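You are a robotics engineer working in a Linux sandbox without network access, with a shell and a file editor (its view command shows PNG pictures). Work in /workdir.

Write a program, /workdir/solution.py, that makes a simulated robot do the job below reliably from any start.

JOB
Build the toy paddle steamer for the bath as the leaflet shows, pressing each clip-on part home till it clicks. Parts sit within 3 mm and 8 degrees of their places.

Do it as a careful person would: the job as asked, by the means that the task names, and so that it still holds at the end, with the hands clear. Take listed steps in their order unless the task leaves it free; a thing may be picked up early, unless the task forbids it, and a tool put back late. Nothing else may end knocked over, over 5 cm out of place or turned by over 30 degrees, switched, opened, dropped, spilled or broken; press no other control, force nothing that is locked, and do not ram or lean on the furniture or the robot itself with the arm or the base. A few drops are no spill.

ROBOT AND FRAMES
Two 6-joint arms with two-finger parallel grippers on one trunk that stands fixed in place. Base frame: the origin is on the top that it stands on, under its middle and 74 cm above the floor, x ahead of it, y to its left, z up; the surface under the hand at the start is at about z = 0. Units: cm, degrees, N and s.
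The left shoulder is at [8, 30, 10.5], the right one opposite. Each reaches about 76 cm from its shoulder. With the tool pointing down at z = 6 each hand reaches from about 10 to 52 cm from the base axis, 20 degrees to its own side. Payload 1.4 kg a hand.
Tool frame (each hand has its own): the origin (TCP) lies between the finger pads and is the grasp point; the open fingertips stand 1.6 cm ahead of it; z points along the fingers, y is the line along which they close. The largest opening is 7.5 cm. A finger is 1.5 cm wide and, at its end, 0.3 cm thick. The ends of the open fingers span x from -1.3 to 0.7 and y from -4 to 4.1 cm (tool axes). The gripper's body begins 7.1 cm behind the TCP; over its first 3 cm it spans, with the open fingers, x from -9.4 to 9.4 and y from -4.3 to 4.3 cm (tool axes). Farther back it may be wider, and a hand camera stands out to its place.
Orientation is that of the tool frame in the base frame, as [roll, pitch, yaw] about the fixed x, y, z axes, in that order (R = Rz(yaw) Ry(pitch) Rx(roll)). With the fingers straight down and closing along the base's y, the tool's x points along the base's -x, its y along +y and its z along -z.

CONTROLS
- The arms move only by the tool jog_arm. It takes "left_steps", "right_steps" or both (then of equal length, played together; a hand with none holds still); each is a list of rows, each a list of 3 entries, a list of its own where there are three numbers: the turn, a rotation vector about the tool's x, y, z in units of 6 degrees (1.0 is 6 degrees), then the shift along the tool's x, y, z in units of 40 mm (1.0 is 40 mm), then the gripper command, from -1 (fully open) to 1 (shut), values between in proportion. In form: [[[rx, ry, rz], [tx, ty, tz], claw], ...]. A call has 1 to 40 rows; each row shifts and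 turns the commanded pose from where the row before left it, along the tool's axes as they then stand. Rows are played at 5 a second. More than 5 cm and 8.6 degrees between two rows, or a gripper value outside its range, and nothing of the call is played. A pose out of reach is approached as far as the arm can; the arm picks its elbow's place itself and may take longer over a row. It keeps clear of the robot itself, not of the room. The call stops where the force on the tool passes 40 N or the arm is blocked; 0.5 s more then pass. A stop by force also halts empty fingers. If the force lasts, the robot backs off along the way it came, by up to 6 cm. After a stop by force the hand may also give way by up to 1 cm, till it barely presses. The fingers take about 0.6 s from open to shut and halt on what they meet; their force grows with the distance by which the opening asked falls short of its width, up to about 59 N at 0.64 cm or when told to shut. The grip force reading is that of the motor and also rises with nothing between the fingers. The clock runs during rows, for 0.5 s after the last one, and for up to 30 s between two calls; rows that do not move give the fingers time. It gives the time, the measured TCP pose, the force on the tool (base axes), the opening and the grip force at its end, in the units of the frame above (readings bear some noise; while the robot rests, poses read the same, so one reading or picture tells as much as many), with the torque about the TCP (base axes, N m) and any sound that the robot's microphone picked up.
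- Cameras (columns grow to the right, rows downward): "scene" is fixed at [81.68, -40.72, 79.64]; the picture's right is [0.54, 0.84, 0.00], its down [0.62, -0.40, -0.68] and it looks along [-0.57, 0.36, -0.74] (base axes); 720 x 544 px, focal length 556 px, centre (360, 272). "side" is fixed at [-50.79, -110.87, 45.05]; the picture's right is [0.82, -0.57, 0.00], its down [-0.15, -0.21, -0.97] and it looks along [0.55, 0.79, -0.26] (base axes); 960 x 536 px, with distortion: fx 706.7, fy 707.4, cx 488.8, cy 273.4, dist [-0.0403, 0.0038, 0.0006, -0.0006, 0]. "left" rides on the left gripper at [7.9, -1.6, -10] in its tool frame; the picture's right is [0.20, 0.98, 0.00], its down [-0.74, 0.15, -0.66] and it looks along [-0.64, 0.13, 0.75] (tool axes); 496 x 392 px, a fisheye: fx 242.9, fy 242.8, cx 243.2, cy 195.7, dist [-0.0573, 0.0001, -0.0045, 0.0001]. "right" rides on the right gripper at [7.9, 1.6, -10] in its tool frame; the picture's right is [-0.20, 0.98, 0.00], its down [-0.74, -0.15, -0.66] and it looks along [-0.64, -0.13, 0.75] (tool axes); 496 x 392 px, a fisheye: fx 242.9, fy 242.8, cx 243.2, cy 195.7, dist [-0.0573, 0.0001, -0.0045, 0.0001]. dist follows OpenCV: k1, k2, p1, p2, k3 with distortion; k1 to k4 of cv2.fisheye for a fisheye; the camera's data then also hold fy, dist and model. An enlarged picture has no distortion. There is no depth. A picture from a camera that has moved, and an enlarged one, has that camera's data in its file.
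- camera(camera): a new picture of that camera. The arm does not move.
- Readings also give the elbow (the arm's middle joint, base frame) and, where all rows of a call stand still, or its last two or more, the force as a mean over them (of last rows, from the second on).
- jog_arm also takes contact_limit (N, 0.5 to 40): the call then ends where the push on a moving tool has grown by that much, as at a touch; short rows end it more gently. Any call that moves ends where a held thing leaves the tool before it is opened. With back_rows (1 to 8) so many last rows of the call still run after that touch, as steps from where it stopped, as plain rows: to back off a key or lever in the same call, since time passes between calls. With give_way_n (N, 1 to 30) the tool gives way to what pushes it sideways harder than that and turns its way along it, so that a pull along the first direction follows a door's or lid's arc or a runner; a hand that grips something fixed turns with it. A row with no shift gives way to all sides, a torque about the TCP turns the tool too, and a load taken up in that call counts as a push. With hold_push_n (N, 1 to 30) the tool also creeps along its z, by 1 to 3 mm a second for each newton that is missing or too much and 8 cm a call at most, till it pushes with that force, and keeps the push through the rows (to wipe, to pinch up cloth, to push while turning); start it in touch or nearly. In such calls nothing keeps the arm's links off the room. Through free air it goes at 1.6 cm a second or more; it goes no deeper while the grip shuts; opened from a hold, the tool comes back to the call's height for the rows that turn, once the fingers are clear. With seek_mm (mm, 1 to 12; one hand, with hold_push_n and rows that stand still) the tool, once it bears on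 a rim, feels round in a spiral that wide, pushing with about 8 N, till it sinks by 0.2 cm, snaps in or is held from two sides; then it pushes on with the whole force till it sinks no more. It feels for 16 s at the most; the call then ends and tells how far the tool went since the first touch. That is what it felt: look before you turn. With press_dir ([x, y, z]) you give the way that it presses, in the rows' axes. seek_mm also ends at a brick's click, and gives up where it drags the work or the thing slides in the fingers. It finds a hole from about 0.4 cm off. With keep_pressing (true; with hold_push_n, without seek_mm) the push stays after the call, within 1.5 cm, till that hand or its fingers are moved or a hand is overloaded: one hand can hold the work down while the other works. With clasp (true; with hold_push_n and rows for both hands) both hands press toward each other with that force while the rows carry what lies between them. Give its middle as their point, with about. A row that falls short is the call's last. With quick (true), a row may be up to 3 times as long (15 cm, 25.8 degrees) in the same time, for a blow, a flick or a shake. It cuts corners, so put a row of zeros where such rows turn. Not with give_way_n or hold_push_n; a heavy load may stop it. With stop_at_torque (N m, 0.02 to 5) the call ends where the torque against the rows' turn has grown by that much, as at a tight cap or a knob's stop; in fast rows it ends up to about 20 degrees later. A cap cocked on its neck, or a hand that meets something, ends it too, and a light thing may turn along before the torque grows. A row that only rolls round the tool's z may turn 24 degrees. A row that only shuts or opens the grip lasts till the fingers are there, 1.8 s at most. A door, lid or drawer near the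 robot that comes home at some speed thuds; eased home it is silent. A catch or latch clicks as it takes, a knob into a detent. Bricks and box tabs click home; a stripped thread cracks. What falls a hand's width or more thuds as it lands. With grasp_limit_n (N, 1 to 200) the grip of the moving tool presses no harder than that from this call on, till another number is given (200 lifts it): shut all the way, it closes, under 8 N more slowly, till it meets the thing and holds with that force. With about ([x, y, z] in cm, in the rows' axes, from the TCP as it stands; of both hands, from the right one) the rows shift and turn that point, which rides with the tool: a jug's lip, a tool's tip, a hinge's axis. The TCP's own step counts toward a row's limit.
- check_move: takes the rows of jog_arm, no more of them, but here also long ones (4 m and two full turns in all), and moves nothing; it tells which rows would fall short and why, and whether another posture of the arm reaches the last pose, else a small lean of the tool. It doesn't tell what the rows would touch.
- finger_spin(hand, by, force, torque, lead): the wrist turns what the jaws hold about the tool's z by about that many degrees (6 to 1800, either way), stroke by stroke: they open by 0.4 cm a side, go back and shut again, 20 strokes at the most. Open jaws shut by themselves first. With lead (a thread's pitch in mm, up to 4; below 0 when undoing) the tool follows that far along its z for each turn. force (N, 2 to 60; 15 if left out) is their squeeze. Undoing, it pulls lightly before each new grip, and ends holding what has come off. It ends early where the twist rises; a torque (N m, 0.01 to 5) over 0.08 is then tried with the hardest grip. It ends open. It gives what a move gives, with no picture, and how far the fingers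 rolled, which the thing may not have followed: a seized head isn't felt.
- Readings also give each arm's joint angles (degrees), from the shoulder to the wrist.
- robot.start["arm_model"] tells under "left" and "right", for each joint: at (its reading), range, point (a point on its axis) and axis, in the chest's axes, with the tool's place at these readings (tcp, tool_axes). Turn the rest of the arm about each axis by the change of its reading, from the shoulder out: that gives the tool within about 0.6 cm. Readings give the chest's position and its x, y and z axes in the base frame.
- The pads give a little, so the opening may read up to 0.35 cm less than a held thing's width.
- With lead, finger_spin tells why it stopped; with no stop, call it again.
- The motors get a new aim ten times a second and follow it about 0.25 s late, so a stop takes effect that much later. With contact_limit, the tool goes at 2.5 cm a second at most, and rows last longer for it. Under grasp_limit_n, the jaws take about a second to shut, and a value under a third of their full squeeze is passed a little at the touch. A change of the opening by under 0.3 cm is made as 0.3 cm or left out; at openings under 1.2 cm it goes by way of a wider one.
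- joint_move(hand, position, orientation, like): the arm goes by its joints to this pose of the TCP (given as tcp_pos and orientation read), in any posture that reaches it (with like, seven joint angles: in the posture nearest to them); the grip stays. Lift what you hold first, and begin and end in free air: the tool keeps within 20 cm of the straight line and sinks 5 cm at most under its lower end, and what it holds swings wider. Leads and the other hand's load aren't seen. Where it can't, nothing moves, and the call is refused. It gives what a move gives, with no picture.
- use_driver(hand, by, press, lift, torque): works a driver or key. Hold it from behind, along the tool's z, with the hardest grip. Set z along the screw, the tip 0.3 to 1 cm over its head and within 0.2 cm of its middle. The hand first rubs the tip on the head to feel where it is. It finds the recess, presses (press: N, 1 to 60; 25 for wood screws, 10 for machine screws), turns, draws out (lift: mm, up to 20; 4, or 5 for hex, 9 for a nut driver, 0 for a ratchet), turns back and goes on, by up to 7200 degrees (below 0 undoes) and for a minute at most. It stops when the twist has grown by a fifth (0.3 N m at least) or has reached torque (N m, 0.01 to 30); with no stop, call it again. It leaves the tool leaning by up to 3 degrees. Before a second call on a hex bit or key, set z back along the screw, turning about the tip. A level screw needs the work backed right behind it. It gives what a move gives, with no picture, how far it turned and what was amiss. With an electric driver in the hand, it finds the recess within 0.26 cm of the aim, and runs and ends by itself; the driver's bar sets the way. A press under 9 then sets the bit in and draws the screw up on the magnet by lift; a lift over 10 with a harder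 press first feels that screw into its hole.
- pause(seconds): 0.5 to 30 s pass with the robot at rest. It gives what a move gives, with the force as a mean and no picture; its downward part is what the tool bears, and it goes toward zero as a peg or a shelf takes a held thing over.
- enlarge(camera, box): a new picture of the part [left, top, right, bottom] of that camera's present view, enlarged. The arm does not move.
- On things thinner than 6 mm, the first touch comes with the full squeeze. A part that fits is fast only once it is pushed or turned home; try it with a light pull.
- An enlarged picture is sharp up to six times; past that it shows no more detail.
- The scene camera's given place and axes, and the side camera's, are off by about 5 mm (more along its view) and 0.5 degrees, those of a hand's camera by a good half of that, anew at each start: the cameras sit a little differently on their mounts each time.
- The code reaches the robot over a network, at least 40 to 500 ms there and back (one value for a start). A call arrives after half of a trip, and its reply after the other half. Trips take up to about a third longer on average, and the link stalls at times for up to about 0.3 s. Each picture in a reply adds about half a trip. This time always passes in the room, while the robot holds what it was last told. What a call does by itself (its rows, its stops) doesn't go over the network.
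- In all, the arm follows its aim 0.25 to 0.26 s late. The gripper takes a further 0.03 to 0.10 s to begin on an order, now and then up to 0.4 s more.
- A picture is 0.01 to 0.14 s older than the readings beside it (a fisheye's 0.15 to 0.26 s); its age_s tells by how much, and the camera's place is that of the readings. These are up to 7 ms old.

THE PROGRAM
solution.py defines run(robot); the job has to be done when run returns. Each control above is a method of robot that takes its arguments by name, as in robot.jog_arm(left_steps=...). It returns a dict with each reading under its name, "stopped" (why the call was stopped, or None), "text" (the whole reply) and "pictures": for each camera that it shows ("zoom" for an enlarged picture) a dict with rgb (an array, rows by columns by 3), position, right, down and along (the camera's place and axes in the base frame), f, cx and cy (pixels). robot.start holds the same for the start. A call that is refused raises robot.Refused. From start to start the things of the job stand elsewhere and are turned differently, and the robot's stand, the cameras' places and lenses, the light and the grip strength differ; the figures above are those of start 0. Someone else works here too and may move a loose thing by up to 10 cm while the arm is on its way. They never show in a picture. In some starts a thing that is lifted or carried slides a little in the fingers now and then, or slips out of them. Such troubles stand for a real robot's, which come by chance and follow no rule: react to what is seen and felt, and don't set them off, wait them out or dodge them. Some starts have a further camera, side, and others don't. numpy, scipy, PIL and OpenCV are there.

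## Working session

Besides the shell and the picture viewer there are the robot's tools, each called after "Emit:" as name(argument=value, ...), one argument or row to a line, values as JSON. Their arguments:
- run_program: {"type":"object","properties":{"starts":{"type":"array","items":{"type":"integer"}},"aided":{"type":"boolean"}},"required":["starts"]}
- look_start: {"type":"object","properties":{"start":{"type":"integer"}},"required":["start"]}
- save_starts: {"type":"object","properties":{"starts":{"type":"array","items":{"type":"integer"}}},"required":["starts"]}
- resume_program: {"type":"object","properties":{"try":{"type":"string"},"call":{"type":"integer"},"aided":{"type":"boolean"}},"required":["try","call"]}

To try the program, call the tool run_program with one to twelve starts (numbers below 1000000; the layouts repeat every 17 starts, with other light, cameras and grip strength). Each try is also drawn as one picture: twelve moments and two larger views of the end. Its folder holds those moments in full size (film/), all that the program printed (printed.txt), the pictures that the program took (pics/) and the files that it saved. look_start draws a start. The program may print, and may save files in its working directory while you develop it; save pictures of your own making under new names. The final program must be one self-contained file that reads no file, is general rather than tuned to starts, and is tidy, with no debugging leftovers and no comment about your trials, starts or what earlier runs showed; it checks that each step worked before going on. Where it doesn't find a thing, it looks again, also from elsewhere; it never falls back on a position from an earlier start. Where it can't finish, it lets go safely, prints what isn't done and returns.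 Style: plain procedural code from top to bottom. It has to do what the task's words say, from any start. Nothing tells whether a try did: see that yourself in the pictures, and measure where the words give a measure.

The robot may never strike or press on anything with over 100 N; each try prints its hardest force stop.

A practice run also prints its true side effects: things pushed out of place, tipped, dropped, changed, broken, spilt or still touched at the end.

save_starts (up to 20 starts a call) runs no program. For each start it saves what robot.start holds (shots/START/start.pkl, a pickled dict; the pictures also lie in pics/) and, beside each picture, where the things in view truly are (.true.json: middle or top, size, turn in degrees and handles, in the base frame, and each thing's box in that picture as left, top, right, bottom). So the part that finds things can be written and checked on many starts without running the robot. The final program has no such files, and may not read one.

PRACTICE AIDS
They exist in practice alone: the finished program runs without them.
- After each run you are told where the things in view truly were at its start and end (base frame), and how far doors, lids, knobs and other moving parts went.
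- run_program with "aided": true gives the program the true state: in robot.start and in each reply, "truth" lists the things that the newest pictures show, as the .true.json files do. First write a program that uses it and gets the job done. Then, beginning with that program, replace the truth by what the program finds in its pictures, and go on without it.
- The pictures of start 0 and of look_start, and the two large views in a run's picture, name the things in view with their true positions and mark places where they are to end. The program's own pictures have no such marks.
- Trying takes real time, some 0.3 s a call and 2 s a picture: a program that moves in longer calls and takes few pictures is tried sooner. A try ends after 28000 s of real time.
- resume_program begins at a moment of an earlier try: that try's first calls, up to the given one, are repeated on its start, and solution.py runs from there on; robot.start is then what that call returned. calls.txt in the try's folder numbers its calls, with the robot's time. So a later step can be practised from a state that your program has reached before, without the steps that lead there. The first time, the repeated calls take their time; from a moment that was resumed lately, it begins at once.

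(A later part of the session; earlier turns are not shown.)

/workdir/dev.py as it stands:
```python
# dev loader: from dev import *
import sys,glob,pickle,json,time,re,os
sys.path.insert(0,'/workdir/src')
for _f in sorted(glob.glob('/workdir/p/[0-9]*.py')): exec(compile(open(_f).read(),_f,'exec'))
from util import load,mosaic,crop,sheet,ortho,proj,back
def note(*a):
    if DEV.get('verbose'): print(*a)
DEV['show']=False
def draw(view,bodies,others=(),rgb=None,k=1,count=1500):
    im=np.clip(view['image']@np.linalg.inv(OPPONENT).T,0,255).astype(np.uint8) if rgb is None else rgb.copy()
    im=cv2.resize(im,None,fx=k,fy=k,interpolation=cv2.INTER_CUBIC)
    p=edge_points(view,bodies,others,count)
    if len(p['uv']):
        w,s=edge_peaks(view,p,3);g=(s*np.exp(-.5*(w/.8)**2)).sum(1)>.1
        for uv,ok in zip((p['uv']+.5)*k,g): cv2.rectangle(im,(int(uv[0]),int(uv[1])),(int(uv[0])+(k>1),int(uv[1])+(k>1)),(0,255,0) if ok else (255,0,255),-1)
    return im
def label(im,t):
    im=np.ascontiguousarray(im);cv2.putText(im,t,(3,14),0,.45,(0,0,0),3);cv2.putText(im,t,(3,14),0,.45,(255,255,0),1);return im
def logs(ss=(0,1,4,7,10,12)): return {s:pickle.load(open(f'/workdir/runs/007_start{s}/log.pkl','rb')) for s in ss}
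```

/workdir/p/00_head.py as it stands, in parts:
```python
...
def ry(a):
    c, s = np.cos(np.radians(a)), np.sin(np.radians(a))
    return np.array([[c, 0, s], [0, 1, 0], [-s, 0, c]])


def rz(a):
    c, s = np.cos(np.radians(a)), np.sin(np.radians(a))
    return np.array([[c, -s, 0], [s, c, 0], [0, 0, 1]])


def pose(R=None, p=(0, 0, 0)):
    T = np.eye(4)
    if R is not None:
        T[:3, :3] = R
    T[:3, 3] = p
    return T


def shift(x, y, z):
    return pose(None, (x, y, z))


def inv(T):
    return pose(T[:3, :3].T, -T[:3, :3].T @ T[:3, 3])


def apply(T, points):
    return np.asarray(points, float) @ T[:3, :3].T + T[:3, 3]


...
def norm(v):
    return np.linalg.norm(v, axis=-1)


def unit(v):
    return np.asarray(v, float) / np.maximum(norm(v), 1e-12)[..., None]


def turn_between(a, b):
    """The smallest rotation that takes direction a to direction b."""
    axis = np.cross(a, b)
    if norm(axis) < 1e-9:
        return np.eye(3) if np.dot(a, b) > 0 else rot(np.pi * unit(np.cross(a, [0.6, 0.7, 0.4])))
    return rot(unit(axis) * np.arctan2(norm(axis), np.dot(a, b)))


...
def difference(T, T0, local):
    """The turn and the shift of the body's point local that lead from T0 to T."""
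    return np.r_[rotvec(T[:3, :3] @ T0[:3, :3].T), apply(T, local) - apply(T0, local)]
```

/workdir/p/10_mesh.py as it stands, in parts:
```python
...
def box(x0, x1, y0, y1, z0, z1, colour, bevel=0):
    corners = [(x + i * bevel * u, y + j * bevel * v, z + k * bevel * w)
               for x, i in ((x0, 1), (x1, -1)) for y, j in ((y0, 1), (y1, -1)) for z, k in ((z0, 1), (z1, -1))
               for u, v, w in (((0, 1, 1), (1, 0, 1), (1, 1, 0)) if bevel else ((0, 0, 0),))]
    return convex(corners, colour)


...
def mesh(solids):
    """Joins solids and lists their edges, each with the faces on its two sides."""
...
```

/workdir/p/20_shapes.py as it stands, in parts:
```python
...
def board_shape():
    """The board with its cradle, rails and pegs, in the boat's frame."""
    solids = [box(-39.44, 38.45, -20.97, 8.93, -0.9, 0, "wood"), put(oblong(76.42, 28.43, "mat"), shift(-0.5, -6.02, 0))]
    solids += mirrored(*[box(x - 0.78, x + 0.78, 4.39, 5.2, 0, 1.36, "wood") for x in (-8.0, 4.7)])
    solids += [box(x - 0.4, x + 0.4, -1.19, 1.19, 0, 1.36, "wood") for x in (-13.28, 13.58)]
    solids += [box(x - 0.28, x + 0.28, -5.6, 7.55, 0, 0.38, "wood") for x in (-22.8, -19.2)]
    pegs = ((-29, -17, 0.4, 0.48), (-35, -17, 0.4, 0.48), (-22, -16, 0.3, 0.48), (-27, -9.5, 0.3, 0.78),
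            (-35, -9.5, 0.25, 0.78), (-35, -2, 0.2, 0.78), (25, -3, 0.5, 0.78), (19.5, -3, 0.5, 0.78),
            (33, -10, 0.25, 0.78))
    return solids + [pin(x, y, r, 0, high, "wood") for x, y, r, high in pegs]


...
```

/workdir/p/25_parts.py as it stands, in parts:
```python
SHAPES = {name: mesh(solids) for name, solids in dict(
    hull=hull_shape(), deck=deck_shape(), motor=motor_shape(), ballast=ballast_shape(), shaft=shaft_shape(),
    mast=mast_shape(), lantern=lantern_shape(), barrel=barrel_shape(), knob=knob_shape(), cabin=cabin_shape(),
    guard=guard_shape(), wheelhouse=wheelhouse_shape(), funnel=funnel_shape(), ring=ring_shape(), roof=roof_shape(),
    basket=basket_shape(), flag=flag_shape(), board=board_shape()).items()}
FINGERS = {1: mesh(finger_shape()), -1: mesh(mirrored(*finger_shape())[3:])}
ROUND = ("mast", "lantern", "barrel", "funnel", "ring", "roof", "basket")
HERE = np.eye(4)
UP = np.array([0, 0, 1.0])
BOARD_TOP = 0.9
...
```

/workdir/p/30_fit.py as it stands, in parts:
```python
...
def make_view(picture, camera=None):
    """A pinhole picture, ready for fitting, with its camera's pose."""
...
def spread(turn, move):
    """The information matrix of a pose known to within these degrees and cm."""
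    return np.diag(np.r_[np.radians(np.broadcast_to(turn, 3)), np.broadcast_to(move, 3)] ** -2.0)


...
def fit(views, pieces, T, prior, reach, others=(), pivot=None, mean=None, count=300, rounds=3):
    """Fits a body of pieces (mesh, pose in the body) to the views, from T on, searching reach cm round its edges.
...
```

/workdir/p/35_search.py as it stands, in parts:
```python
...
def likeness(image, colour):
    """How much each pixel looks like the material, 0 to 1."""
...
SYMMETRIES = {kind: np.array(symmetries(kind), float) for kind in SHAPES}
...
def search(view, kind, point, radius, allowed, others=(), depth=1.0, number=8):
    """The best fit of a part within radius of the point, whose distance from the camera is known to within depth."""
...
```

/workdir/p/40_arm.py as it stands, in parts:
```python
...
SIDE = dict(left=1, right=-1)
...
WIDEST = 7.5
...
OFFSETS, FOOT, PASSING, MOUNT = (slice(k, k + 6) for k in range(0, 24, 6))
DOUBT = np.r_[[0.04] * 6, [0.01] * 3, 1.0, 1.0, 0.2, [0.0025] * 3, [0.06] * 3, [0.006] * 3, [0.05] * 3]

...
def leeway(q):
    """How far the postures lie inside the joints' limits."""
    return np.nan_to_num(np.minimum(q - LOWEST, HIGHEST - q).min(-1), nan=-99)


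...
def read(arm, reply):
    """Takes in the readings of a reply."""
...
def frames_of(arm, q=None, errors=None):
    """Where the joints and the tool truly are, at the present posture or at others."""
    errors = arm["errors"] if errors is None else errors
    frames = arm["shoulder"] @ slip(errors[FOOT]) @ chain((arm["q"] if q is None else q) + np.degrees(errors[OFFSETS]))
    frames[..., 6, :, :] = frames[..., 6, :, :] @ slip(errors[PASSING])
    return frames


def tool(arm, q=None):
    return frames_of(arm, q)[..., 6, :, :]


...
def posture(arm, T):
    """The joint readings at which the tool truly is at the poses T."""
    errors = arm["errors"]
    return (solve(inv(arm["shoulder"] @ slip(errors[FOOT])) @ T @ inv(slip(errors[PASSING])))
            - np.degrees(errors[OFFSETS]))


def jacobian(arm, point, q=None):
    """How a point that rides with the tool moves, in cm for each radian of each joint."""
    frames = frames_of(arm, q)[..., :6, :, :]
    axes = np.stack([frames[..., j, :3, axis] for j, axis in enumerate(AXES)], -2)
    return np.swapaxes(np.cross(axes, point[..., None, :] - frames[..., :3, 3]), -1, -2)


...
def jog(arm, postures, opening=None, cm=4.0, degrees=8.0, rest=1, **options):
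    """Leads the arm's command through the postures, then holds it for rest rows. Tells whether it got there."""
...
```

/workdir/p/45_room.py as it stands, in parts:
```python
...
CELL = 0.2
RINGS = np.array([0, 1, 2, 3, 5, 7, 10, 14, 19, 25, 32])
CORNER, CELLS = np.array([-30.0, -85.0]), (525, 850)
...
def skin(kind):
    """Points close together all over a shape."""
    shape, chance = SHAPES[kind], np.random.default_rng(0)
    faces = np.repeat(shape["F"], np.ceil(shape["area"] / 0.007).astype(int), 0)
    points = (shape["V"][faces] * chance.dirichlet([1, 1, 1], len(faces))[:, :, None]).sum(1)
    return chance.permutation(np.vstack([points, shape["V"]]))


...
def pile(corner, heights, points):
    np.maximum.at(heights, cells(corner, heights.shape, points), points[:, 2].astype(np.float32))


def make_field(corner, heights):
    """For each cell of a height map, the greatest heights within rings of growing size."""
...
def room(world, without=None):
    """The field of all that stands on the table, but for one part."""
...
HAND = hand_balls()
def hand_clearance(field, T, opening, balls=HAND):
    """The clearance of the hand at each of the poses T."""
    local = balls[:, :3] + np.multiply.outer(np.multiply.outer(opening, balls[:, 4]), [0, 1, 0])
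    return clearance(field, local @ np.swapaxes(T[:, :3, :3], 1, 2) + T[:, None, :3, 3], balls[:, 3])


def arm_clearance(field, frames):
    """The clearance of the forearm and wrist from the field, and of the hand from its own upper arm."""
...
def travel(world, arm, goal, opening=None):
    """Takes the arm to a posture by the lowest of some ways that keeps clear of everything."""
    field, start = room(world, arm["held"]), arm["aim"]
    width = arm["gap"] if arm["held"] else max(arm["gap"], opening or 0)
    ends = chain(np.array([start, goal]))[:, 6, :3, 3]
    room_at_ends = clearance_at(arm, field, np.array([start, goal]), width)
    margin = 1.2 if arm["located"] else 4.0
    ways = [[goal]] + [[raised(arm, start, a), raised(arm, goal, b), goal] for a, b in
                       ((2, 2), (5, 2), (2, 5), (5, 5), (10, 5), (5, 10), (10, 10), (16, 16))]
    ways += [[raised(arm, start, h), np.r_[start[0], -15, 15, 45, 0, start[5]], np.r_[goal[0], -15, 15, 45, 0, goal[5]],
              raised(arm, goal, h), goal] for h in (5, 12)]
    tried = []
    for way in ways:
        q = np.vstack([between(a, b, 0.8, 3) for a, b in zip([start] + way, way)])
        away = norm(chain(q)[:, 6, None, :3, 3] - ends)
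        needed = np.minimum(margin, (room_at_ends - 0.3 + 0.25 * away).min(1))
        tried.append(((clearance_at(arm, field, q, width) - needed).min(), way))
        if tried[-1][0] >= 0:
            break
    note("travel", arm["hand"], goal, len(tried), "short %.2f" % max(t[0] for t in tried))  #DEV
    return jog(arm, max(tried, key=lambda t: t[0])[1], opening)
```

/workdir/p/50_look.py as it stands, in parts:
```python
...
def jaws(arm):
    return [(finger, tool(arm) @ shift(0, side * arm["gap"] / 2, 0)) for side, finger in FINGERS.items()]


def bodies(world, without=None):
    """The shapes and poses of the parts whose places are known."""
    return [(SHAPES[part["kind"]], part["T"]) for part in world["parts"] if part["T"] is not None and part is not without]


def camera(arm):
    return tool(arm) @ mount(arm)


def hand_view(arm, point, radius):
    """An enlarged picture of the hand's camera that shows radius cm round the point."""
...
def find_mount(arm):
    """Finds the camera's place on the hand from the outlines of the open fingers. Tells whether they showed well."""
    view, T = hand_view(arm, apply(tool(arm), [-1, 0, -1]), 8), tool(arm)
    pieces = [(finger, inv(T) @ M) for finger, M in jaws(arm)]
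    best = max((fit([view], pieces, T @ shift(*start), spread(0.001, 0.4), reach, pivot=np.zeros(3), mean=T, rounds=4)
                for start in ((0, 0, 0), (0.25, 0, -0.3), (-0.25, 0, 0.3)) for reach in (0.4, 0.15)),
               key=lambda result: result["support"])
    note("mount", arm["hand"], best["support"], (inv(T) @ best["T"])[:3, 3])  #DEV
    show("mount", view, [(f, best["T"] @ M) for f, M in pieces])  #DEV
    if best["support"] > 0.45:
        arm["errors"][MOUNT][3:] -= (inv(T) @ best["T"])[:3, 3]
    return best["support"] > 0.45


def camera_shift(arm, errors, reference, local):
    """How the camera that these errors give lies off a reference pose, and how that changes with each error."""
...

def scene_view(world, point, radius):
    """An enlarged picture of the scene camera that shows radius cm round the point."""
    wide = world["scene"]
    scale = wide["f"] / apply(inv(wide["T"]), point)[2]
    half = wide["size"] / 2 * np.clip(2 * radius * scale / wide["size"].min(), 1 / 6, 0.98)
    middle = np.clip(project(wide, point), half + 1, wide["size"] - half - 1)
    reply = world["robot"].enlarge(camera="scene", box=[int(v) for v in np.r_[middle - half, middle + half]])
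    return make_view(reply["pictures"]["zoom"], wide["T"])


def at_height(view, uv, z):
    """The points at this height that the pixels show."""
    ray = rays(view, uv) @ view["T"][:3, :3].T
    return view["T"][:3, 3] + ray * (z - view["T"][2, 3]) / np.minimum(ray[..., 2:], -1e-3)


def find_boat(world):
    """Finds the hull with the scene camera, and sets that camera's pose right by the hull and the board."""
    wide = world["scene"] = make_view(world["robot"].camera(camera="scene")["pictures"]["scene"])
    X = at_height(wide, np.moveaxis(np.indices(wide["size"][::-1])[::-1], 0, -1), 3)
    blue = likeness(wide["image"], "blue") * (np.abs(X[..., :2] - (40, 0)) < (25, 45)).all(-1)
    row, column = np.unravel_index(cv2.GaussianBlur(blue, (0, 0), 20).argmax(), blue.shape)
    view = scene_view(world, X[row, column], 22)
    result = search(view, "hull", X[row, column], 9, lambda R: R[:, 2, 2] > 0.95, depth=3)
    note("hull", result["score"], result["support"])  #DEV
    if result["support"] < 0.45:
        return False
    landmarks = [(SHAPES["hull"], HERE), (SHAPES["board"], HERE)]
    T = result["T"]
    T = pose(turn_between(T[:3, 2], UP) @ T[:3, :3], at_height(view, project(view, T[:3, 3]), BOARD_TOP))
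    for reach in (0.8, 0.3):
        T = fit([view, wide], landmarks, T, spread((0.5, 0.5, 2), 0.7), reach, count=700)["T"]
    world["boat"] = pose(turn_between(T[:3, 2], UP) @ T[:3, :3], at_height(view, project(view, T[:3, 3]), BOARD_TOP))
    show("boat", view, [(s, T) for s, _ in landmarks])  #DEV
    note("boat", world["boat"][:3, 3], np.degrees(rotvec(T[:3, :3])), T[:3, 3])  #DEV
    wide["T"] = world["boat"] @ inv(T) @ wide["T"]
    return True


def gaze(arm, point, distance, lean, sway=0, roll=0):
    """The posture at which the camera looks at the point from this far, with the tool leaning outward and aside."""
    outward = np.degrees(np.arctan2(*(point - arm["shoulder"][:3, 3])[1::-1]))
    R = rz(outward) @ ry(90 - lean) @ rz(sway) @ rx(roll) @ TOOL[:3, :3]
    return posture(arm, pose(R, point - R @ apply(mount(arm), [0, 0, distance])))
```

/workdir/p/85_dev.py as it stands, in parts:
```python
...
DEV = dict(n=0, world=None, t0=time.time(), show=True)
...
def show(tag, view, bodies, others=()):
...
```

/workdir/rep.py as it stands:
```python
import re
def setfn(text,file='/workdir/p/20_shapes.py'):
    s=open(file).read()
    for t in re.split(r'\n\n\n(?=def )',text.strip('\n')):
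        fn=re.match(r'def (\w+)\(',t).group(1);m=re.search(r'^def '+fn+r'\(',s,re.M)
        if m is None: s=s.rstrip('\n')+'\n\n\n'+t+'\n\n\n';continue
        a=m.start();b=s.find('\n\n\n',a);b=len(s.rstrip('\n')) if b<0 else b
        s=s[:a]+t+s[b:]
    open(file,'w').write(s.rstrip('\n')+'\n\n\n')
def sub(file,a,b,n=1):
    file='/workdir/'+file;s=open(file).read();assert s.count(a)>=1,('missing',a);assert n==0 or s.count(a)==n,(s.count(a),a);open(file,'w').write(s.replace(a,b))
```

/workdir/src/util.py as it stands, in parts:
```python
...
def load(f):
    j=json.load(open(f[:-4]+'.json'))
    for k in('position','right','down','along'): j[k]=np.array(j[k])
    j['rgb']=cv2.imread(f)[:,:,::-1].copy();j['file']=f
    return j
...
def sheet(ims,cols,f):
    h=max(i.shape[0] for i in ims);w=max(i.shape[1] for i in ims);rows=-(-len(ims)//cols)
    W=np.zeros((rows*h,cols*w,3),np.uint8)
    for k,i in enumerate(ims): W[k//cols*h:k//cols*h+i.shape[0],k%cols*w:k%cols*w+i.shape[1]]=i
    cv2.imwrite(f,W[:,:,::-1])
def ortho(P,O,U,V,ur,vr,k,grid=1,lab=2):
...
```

```bash
cd /workdir; cat > t12.py <<'E'
from dev import *
L=pickle.load(open(sorted(glob.glob('runs/011*/log.pkl'))[0],'rb'))
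for j in range(5):
    l=[e for e in L if e[0]==j]
    print('J',j,'aim',(np.array([e[2][j] for e in l])*100).round().astype(int))
    for k in range(5):
        a=np.array([e[3][k] for e in l])
        if k==j or np.ptp(a)>.15: print('   q%d  '%k,(a*100).round().astype(int))
E
python t12.py
```

```text
J 0 aim [100 110 120 130 140 130 120 110 100  90  80  70  60  90 120 150  90  30  40 -20]
   q0   [ 97 107 114 119 131 121 115 103  96  93  66  58  50  88 112 135  87  30  29 -18]
   q1   [26 23 23 33 30 27 27 21 15 19 22 19 22 25 12 21 33 17 15 20]
   q2   [-10  -1  -2 -21 -16 -16 -16 -10  -2  -7 -16  -3  -7  -8   5 -12 -28  -5   0 -16]
   q3   [58 50 53 66 64 59 60 60 52 54 61 47 48 47 37 40 46 37 34 45]
   q4   [-66 -69 -58 -43 -43 -48 -46 -46 -38 -37 -27 -16 -17 -16 -22 -15 -12 -13 -13 -14]
J 1 aim [100 110 120 130 140 130 120 110 100  90  80  70  60  90 120 150  90  30  40 -20]
   q0   [-14 -12 -13 -13 -19 -19 -13 -12  -7 -12 -10 -24 -25 -18 -28  -3 -15  -7 -13 -15]
   q1   [ 50  60  95 106 108 108 109 111 102 106 100  93  91  99  95 121 113  61  67  28]
   q2   [ 22  37  23  17  15  15  -6 -10   3  -5   1   9  12  20  42  15   8  13   0 -10]
   q3   [ 36   9   2 -10  -8  -8   3   4   1   6  -3  -1  -2   9   1   5   7  -3   3   7]
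J 2 aim [100 110 120 130 140 130 120 110 100  90  80  70  60  90 120 150  90  30  40 -20]
   q0   [-12 -25 -26 -26 -23 -25 -24 -27 -28 -29 -25 -18 -17  -9  -7 -19 -18 -12  -9 -28]
   q1   [ -1 -12  -8  -8 -17 -16 -10 -20 -20 -13  -7 -14 -14 -17 -23 -21 -14  -8  -4 -14]
   q2   [111 146 134 134 164 140 126 131 130 112  65  75  71 103 122 154 116  18  10  -1]
   q3   [-5 -5 -1 -1  3 -2 -1 -9 -9  3 -3 -3 -1  5 -7 -7  0  1  6 -2]
J 3 aim [200 220 240 260 280 260 240 220 200 180 160 140 120 180 240 300 180  60  80 -40]
   q0   [-11  -7 -20 -22  -6  -5 -16 -13 -22 -26 -14 -16 -24 -14 -18 -20 -22 -23 -30 -28]
   q1   [-13 -14 -20  -9 -22 -13  -4  -8 -14 -16  -9 -11 -20 -16 -15  -9 -15 -11 -26 -16]
   q2   [-13 -10  26  10  17 -27 -42 -38 -37 -18 -26 -39 -13  -5   2 -10 -25 -36  30 -11]
   q3   [126 152 145 172 201 227 240 233 224 217 207 200 169 157 171 244 256 162  76  40]
J 4 aim [200 220 240 260 280 260 240 220 200 180 160 140 120 180 240 300 180  60  80 -40]
   q0   [-24 -24 -25 -20 -19 -19 -35 -21 -31 -22 -23 -18 -21 -28 -33 -25 -28 -22 -10 -28]
   q2   [-22 -31 -15   3   7  -5  -9   8   6  -9  -8  -8  -1 -32 -32  24  17 -15 -20 -31]
   q3   [ 35  23  15  -2 -14   0  -5 -27 -24 -28 -28 -29 -34 -35 -33 -31 -29 -31 -35 -24]
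   q4   [119 145 179 191 211 216 227 221 221 212 209 185 170 180 195 235 233 143 103  32]
```

```bash
cd /workdir
cat > t12.py <<'E'
from dev import *
ims=[]
for s in (5,11,14):
    p=load(glob.glob(f'shots/{s}/pics/*scene.png')[0]);v=make_view(p)
    best=None
    for hy in (-17.5,-12.5,-7.5,-2.5,2.5):
        T=pose(rz(-90),(42.45,hy,.9));L=[(SHAPES['hull'],HERE),(SHAPES['board'],HERE)]
        for re in(1.5,.6): r=fit([v],L,T,spread(1,1),re,count=700);T=r['T']
        if best is None or r['support']>best['support']: best=r
    T=best['T'];print(s,best['support'],T[:3,3])
    ims.append(ortho(p,apply(T,(0,0,.8)),T[:3,0],T[:3,1],(-15,15),(-23,-5),20,grid=1,lab=2))
sheet(ims,3,'v/a.jpg')
E
python t12.py
```

```text
5 0.7227887554908967 [42.66  1.64  1.52]
11 0.6058646845510749 [42.57 -7.72  1.12]
14 0.6358395469247113 [41.53 -8.45  0.56]
```

View /workdir/v/a.jpg

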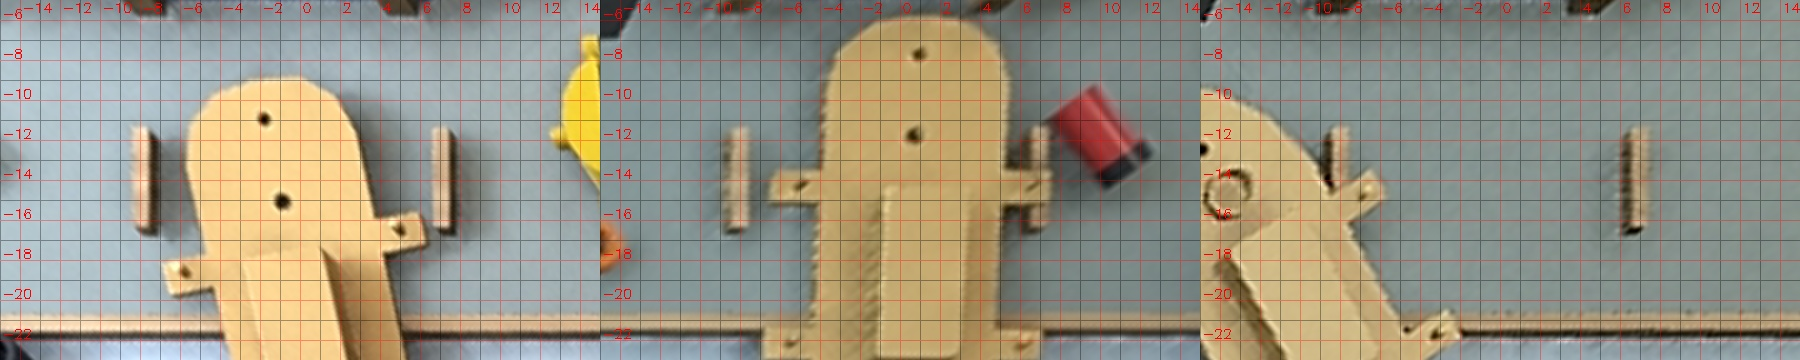

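```bash
cd /workdir; python - <<'E'
from rep import *
sub('p/20_shapes.py','''    pegs = ((-29''','''    solids += [box(x - 0.4, x + 0.4, -16.35, -11.4, 0, 0.8, "wood") for x in (-8.3, 6.7)]
    pegs = ((-29''')
sub('p/25_parts.py','ROUND = (','PALM = mesh([box(-9.6, 2.0, -4.4, 4.4, -9, -5.9, "hand")])\nROUND = (')
sub('p/50_look.py','''    return [(finger, tool(arm) @ shift(0, side * arm["gap"] / 2, 0)) for side, finger in FINGERS.items()]
''','''    """The shapes and poses of the two fingers and the palm."""
    T = tool(arm)
    return [(finger, T @ shift(0, side * arm["gap"] / 2, 0)) for side, finger in FINGERS.items()] + [(PALM, T)]
''')
sub('p/50_look.py','''    pieces = [(finger, inv(T) @ M) for finger, M in jaws(arm)]
    best = max((fit([view], pieces, T @ shift(*start), spread(0.001, 0.4), reach, pivot=np.zeros(3), mean=T, rounds=4)
''','''    pieces, palm = [(finger, inv(T) @ M) for finger, M in jaws(arm)[:2]], jaws(arm)[2:]
    best = max((fit([view], pieces, T @ shift(*start), spread(0.001, 0.4), reach, palm, np.zeros(3), T, rounds=4)
''')
s=open('p/50_look.py').read();a=s.index('def scene_view');b=s.index('def at_height');s=s[:a]+s[b:]
a=s.index('def find_boat');b=s.index('def gaze');s=s[:a]+s[b:];open('p/50_look.py','w').write(s)
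setfn('''
def locate(world, arm, view, landmarks, point, start=HERE):
    """Corrects the arm's errors and the view's pose by fitting landmarks near the point. Tells whether they fitted."""
    before, local = arm["errors"], apply(inv(view["T"]), point)
    floor = np.linalg.inv(spread(0.04, 0.015))
    H = camera_shift(arm, before, view["T"], local)[1]
    expected = H @ arm["doubt"] @ H.T + floor
    prior, reach = np.linalg.inv(expected), min(2 * np.sqrt(np.trace(expected[3:, 3:])), 1.2)
    others = jaws(arm) + [body for body in bodies(world) if not any(body[1] is T for _, T in landmarks)]
    result = dict(support=-1)
    for wide in (reach, 0.5 * reach, 2 * reach):
        if result["support"] < 0.68:
            T = fit([view], landmarks, start, prior, wide, others, point, HERE, 400, 2 + (wide > 0.4))["T"]
            result = max(result, fit([view], landmarks, T, prior, 0.1, others, point, HERE, 700, 1),
                         key=lambda r: r["support"])
    d = difference(result["T"], HERE, point)
    note("locate", arm["hand"], "reach %.2f support %.2f n %d" % (reach, result["support"], result["points"]),  #DEV
         np.degrees(d[:3]), d[3:], "chi %.1f" % (d @ prior @ d))  #DEV
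    show("locate", view, [(s, result["T"] @ T) for s, T in landmarks], others)  #DEV
    if result["support"] < 0.55 or result["points"] < 60 or d @ prior @ d > 80:
        return False
    view["T"] = inv(result["T"]) @ view["T"]
    for _ in range(3):
        off, H = camera_shift(arm, arm["errors"], view["T"], local)
        expected = H @ arm["doubt"] @ H.T + floor
        gain = arm["doubt"] @ H.T @ np.linalg.inv(expected)
        arm["errors"] = before + gain @ (H @ (arm["errors"] - before) - off)
    learnt = expected - np.linalg.inv(np.linalg.inv(expected) + result["data"])
    arm["doubt"] = arm["doubt"] - gain @ learnt @ gain.T
    return True


def all_pixels(view):
    return np.moveaxis(np.indices(view["size"][::-1])[::-1], 0, -1)


def spot_hull(arm):
    """Looks for the hull from where the hand is. Gives the view and the hull's pose in it, or nothing."""
    view = hand_view(arm, apply(camera(arm), [0, 0, 30]), 40)
    X = at_height(view, all_pixels(view), 3)
    blue = likeness(view["image"], "blue") * (np.abs(X[..., :2] - (40, 0)) < (22, 45)).all(-1)
    point = X[np.unravel_index(cv2.GaussianBlur(blue, (0, 0), 20).argmax(), blue.shape)]
    view = hand_view(arm, point, 22)
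    result = search(view, "hull", point, 9, lambda R: R[:, 2, 2] > 0.94, jaws(arm), depth=4)
    note("hull", result["score"], result["support"])  #DEV
    show("hull", view, [(SHAPES["hull"], result["T"])], jaws(arm))  #DEV
    return (view, result["T"]) if result["support"] > 0.6 else None


def landmarks_of(world):
    """The board and the boat as far as it is built."""
    return [(SHAPES[p["kind"]], p["T"]) for p in world["parts"] if p["seated"]] + [(SHAPES["board"], world["boat"])]


def calibrate(world, arm):
    """Finds the hull, and learns the arm's errors by looking at it in several postures. Tells whether that worked."""
    side, mounted, seen = SIDE[arm["hand"]], False, None
    for base, shoulder, roll in ((45, 5, 0), (30, 0, 30), (55, 10, -30), (15, -5, 0), (65, 5, 0), (40, -20, 60)):
        jog(arm, [np.array([-side * base, shoulder, 5 - shoulder / 2, 66, 0, roll])], WIDEST)
        mounted = mounted or find_mount(arm)
        seen = spot_hull(arm)
        if seen:
            view, T = seen
            if world["boat"] is None:
                world["boat"] = pose(turn_between(T[:3, 2], UP) @ T[:3, :3], np.r_[T[:2, 3], BOARD_TOP])
                world["parts"].append(dict(kind="hull", T=world["boat"].copy(), seated=True))
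                world["ground"] = fixed_heights(world)
            if locate(world, arm, view, landmarks_of(world), world["boat"][:3, 3], T @ inv(world["boat"])):
                break
    else:
        return False
    middle, good = apply(world["boat"], [0, 0, 2]), 0
    for distance, lean, sway, roll in ((29, 18, 0, 0), (28, 18, 20, 60), (28, 20, -20, -60), (26, 30, 0, 0),
                                       (26, 20, -20, 25), (26, 20, 20, -25)):
        q = gaze(arm, middle, distance, lean, sway, roll)
        if leeway(q) > 0 and good < 4:
            travel(world, arm, q)
            good += locate(world, arm, hand_view(arm, middle, 18), landmarks_of(world), middle)
            arm["located"] = good >= 2
    note("errors", np.degrees(arm["errors"][:9]), arm["errors"][9:12], np.degrees(arm["errors"][18:21]), arm["errors"][21:])  #DEV
    return arm["located"]
''','/workdir/p/50_look.py')
sub('p/40_arm.py','[0.01] * 3, 1.0, 1.0, 0.2,','[0.01] * 3, 2.5, 2.5, 0.2,')
setfn('''
def fixed_heights(world):
    """The height map of the table with the board, the leaflet's stand and the robot's own feet."""
    boat, xy = world["boat"], CORNER + CELL * (np.moveaxis(np.indices(CELLS), 0, -1) + 0.5)
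    x, y = np.moveaxis((xy - boat[:2, 3]) @ boat[:2, :2], -1, 0)
    low, high = SHAPES["board"]["V"].min(0), SHAPES["board"]["V"].max(0)
    heights = np.where((x > low[0]) & (x < high[0]) & (y > low[1]) & (y < high[1]), BOARD_TOP, 0).astype(np.float32)
    pile(CORNER, heights, apply(boat, skin("board")))
    leaflet = (np.abs(x) < 24) & (y > 9.5)
    heights[leaflet] = np.minimum(1.7 * (y[leaflet] - 9), 34)
    left, right = (frames_of(arm)[0, :2, 3] for arm in world["arms"].values())
    across = unit(left - right)
    xy = (xy - (left + right) / 2) @ np.array([(across[1], -across[0]), across]).T + (6, 0)
    for side in SIDE.values():
        heights[(np.abs(xy - (6, 30 * side)) < (4.2, 10.2)).all(-1)] = 2
        heights[norm(xy - (6, 30 * side)) < 5] = 15
    heights[norm(xy) < 5.6] = 12
    heights[(np.abs(xy + (10, 0)) < (13, 3)).all(-1)] = 99
    return heights
''','/workdir/p/45_room.py')
sub('p/45_room.py','margin = 1.2 if arm["located"] else 4.0','margin = 1.2 if arm["located"] else 1.6')
E
cat > p/60_grasp.py <<'E'
# ---------------------------------------------------------------- choosing how to take and turn a part

# Where a part may be pinched: the point, the turn about z of the closing line from y, and the width there.
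BITES = dict(
    motor=[((0, 0, z), turn, width) for z in (1.6, 2.3) for turn, width in ((0, 2.8), (90, 3.2))],
    ballast=[((0, 0, 1.19), 0, 2.58)],
    shaft=[((0, 0, 0), 90, 1.7)],
    deck=[((0.4, 0, 1.0), 0, 3.93)],
    mast=[((0, 0, 4.5), 0, 1.19), ((0, 0, 7.0), 0, 0.69)],
    lantern=[((0, 0, 2.6), 0, 1.7), ((0, 0, 1.4), 0, 1.37)],
    barrel=[((0, 0, 1.29), 0, 1.7), ((0, 0, 1.75), 0, 1.7)],
    knob=[((0, 0, 2.15), 0, 0.55), ((0, 0, 2.09), 90, 2.8), ((0, 0, 0.75), 90, 1.2), ((0, 0, 0.75), 0, 1.2)],
    cabin=[((x, 0, 1.9), 0, 4.9) for x in (-1.5, 0, 1.5)],
    guard=[((0, 0, 1.1), 0, 2.3), ((0, 0, 2.6), 90, 0.88), ((0, 0, 2.6), 0, 0.88)],
    wheelhouse=[((0, 0, 1.3), 0, 3.38), ((0, 0, 1.3), 90, 2.58)],
    funnel=[((0, 0, 2.3), 0, 2.05), ((0, 0, 3.4), 0, 2.09)],
    ring=[((0, 0, 0.39), 0, 2.59)],
    roof=[((0, 0, 0.42), 0, 3.58)],
    basket=[((0, 0, 0.9), 0, 2.28)],
    flag=[((0, 0, 1.1), turn, 1.39) for turn in (0, 30, -30, 45, -45, 60, -60)])

# Points of the finger's pad in the tool's x and z, and how far each lies from the pad's edge.
PADS = ((0, 0.65, 0.62), (0, 1.0, 0.33), (0.28, 1.0, 0.33), (-0.55, 1.0, 0.33), (0.42, 1.14, 0.19), (-0.05, 1.14, 0.19),
        (-0.62, 1.14, 0.19))
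ROOM_TO_TAKE, ROOM_TO_LEAVE = 1.0, 0.6
HOVER = 0.6


@cache
def grasps(kind):
    """The tool's poses in the part's frame, the width that each holds, and a price for being less sure."""
    found = []
    for point, turn, width in BITES[kind]:
        for half in (0,) if kind in ROUND else (0, 180):
            for a in range(0, 360, 10):
                R = rz(turn + half) @ ry(a)
                found += [(pose(R, point - R @ (x, 0, z)), width, 0.22 / inset + 0.15 / width) for x, z, inset in PADS]
    return tuple(np.array(column) for column in zip(*found))


@cache
def twins(kind):
    """The moves of a part in its own frame that make no difference to it."""
    turns = SYMMETRIES[kind]
    if kind in ROUND:
        turns = [R @ rz(a) for R in turns for a in range(0, 360, 15)]
    middle = SHAPES[kind]["middle"] * (0, 0, 1)
    return np.array([pose(R, middle - R @ middle) for R in turns])


def levelled(kind, T):
    """T, with a part that spins freely spun so that a line to close along is level."""
    if kind == "shaft":
        return T @ pose(ry(np.degrees(np.arctan2(T[2, 0], T[2, 2]))))
    if kind in ROUND:
        return T @ pose(rz(np.degrees(np.arctan2(T[2, 1], T[2, 0]))))
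    return T


def grip_prices(world, field, kind, poses, lift, spare, pressed=False):
    """For poses of a part that differ only in place and heading: the price of each grasp with each hand.

    The hand has to reach the part there and lift cm higher, and be clear with its fingers spare cm wider than the part.
    Gives the prices and the twins that they hold for, both by pose, hand and grasp.
    """
    G, width, price = grasps(kind)
    T = (poses[0] @ twins(kind))[:, None] @ G
    twin, g = np.nonzero((T[..., 2, 2] < (0.1 if pressed else -0.25)) & (np.abs(T[..., 2, 1]) < 0.55))
    T = T[twin, g]
    floor = apply(poses[0], SHAPES[kind]["V"])[:, 2].min()
    own = hand_clearance(own_field(kind, poses[0], -99 if len(poses) == 1 else floor), T, width[g] + ROOM_TO_TAKE)
    twin, g, T, own = (a[own > 0.03] for a in (twin, g, T, own))
    base = price[g] + (T[:, 2, 1] / 0.35) ** 2 + 0.02 / own + 0.4 * (1 + T[:, 2, 2])
    prices, best = np.full((len(poses), 2, len(G)), np.inf), np.zeros((len(poses), 2, len(G)), int)
    for s, P in enumerate(poses):
        tools = P @ inv(poses[0]) @ T
        for h, arm in enumerate(world["arms"].values()):
            q = posture(arm, tools)
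            k = np.flatnonzero(leeway(q) > 1)
            free = np.minimum(leeway(q[k]), leeway(posture(arm, shift(0, 0, lift) @ tools[k])))
            k, free = k[free > 1], free[free > 1]
            gap = hand_clearance(field, tools[k], width[g[k]] + spare, HAND[:16])
            k, free = k[gap > 0.04], free[gap > 0.04]
            gap = np.minimum(hand_clearance(field, tools[k], width[g[k]] + spare),
                             arm_clearance(field, frames_of(arm, q[k])))
            k, free, gap = k[gap > 0.04], free[gap > 0.04], gap[gap > 0.04]
            total = base[k] + 0.06 / gap + 2.5 / (free + 2) + 0.004 * np.maximum(norm(P[:2, 3] - arm["shoulder"][:2, 3]) - 40, 0) ** 2
            if pressed:
                total += (jacobian(arm, np.tile(P[:3, 3], (len(k), 1)), q[k])[:, 2, 3:] ** 2).sum(1) / 120
            order = np.argsort(-total)
            prices[s, h, g[k[order]]], best[s, h, g[k[order]]] = total[order], twin[k[order]]
    return prices, best


@cache
def rests(kind):
    """The ways in which a part can stand or lie on a flat top at z = 0: upright first."""
    V, middle = SHAPES[kind]["V"], SHAPES[kind]["middle"] * (0, 0, 1)
    sides = [(-1, 0, 0)] if kind in ROUND or kind == "ballast" else [(0, -1, 0), (0, 1, 0)]
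    if kind in ("shaft", "deck", "ring"):
        sides = []
    planes, turns = ConvexHull(V).equations, [np.eye(3)]
    for side in sides[:1 if len(SYMMETRIES[kind]) > 1 else 2]:
        near = planes[planes[:, :3] @ side > (0.99 if kind in ROUND else 0.9)]
        down = near[np.argmax(near[:, :3] @ middle + near[:, 3]), :3] if kind not in ROUND else side
        turns.append(turn_between(down, -UP))
    return [levelled(kind, pose(R, -np.r_[(R @ middle)[:2], (V @ R[2]).min()])) for R in turns]


def free_spots(world, field, kind, number=9):
    """Flat, empty places on the board or the table where a part can be set down, spread well apart."""
    ring = RINGS[min(np.searchsorted(RINGS * CELL, SHAPES[kind]["radius"] + 1.2), len(RINGS) - 1)]
    high = field["layers"][..., list(RINGS).index(ring)]
    low = cv2.erode(world["ground"], np.ones((2 * ring + 1, 2 * ring + 1), np.uint8))
    tall = cv2.distanceTransform((field["layers"][..., 0] < 1.8).astype(np.uint8), cv2.DIST_L2, 3) * CELL
    i, j = (5 * a for a in np.nonzero(((high - low < 0.02) & (high < 1))[::5, ::5]))
    spots = np.c_[CORNER + CELL * (np.c_[i, j] + 0.5), high[i, j]]
    reach = np.array([norm(spots[:, :2] - arm["shoulder"][:2, 3]) for arm in world["arms"].values()]).min(0)
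    worth = np.minimum(tall[i, j], 7) - 0.25 * np.abs(reach - 34) + 2 * spots[:, 2]
    worth[(spots[:, 0] < 12) | (spots[:, 0] > 52) | (np.abs(spots[:, 1]) > 42)] = -99
    worth[tall[i, j] < SHAPES[kind]["radius"] + 1] = -99
    chosen = []
    while len(chosen) < number and len(worth) and worth.max() > -50:
        chosen.append(spots[worth.argmax()])
        worth[norm(spots - chosen[-1]) < 8] = -99
    return chosen


def plan_move(world, part, step):
    """The first move of the cheapest way to get a part to its seat, by way of setting it down where that helps.

    Gives the arm, the grasp, the part's pose when taken and when let go, and whether that is its seat; or nothing.
    """
    kind, field = part["kind"], room(world, part)
    states = [levelled(kind, part["T"]), seat_of(world, step)]
    tables = [grip_prices(world, field, kind, states[:1], 2.0, ROOM_TO_TAKE),
              grip_prices(world, field, kind, states[1:], step["entry"] + HOVER + 0.4, ROOM_TO_LEAVE, True)]
    take, seat = (table[0][0] + part["failed"].get(k, 0) for k, table in enumerate(tables))
    onward, via = seat, np.ones(seat.shape, int)
    for rest in rests(kind):
        if (take + onward).min() < (4.5 if len(states) == 2 else 9):
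            break
        headings = [0] if kind in ROUND and rest[2, 2] > 0.9 else range(0, 360 // min(len(SYMMETRIES[kind]), 2), 30)
        if rest[2, 2] < 0.9:
            headings = range(0, 360, 30)
        poses = [pose(rz(a), spot) @ rest for spot in free_spots(world, field, kind) for a in headings]
        if len(poses) > 1:
            states += poses
            tables.append(grip_prices(world, field, kind, poses, 2.0, ROOM_TO_TAKE))
            prices = np.concatenate([table[0] for table in tables[2:]])
            for _ in range(3):
                totals = prices + 1.0 + (prices + onward).min((1, 2), keepdims=True)
                via = np.where(totals.min(0) < onward, 2 + totals.argmin(0), via)
                onward = np.minimum(onward, totals.min(0))
    h, g = np.unravel_index((take + onward).argmin(), take.shape)
    if not np.isfinite((take + onward)[h, g]):
        return None
    best, s = np.concatenate([table[1] for table in tables]), via[h, g]
    note("plan", kind, "take %.2f (best %.2f) onward %.2f (seat best %.2f)" % (take[h, g], take.min(), onward[h, g], seat.min()), "h", h, "g", g, "state", s, len(states), states[s][:3, 3], states[s][2, 2])  #DEV
    return dict(arm=list(world["arms"].values())[h], choice=(h, g), grasp=grasps(kind)[0][g], width=grasps(kind)[1][g],
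                start=states[0] @ twins(kind)[best[0, h, g]], end=states[s] @ twins(kind)[best[s, h, g]], seat=s == 1,
                price=(take + onward)[h, g])


def seat_of(world, step):
    """The pose in which the step's part is home."""
    return world["parts"][0]["T"] @ shift(*step["seat"])


E
python - <<'E'
from rep import *
setfn('''
def own_field(kind, T, floor):
    """The field of one part alone, on a floor of this height."""
    reach = SHAPES[kind]["radius"] + 7
    corner = apply(T, SHAPES[kind]["middle"])[:2] - reach
    heights = np.full((int(2 * reach / CELL),) * 2, floor, np.float32)
    pile(corner, heights, apply(T, skin(kind)))
    return make_field(corner, heights)
''','/workdir/p/45_room.py')
E
python - <<'E'
import pickle,json,glob
st=pickle.load(open('/workdir/shots/1/start.pkl','rb'));print(st.keys())
j=json.load(open(glob.glob('/workdir/shots/1/pics/*scene.true.json')[0]));print(str(j)[:900])
E
```

```text
dict_keys(['stopped', 'text', 'time_s', 'left_tcp_pos', 'left_orientation', 'left_wrist_force', 'left_wrist_torque', 'left_finger_gap', 'left_gripper_force', 'left_joint angles', 'left_elbow', 'right_tcp_pos', 'right_orientation', 'right_wrist_force', 'right_wrist_torque', 'right_finger_gap', 'right_gripper_force', 'right_joint angles', 'right_elbow', 'chest position', 'chest axes', 'pictures', 'arm_model'])
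{'time_s': 0.0, 'things': [{'name': 'ballast weight', 'centre': [53.1, 30.9, 1.6], 'size': [2.6, 2.6, 2.4], 'yaw': 6.0, 'tilt': 21, 'foot_top_z': [0.0, 3.2], 'box': [178, 323, 201, 344]}, {'name': 'clockwork motor', 'centre': [45.8, 34.0, 3.2], 'size': [3.2, 2.8, 5.4], 'yaw': -34.0, 'tilt': 21, 'foot_top_z': [0.0, 6.3], 'box': [195, 348, 220, 375]}, {'name': 'paddle shaft', 'centre': [36.5, 11.6, 3.5], 'size': [5.2, 12.4, 5.2], 'yaw': 64.0, 'tilt': 4, 'foot_top_z': [0.7, 6.3]}, {'name': 'boat deck', 'centre': [28.6, -7.5, 2.5], 'size': [25.4, 13.2, 1.6], 'yaw': -90.0, 'tilt': 0, 'foot_top_z': [1.7, 3.3], 'box': [376, 235, 459, 316]}, {'name': 'life ring', 'centre': [24.3, 10.4, 1.3], 'size': [2.6, 2.6, 0.8], 'yaw': 78.0, 'tilt': 0, 'foot_top_z': [0.9, 1.7], 'box': [380, 335, 390, 347]}, {'name': 'life ring', 'centre': [23.7, 34.9, 0.4], 'size': [2.6, 2.6, 0.8], 'yaw': 81.0, 'tilt': 0, 'f
```

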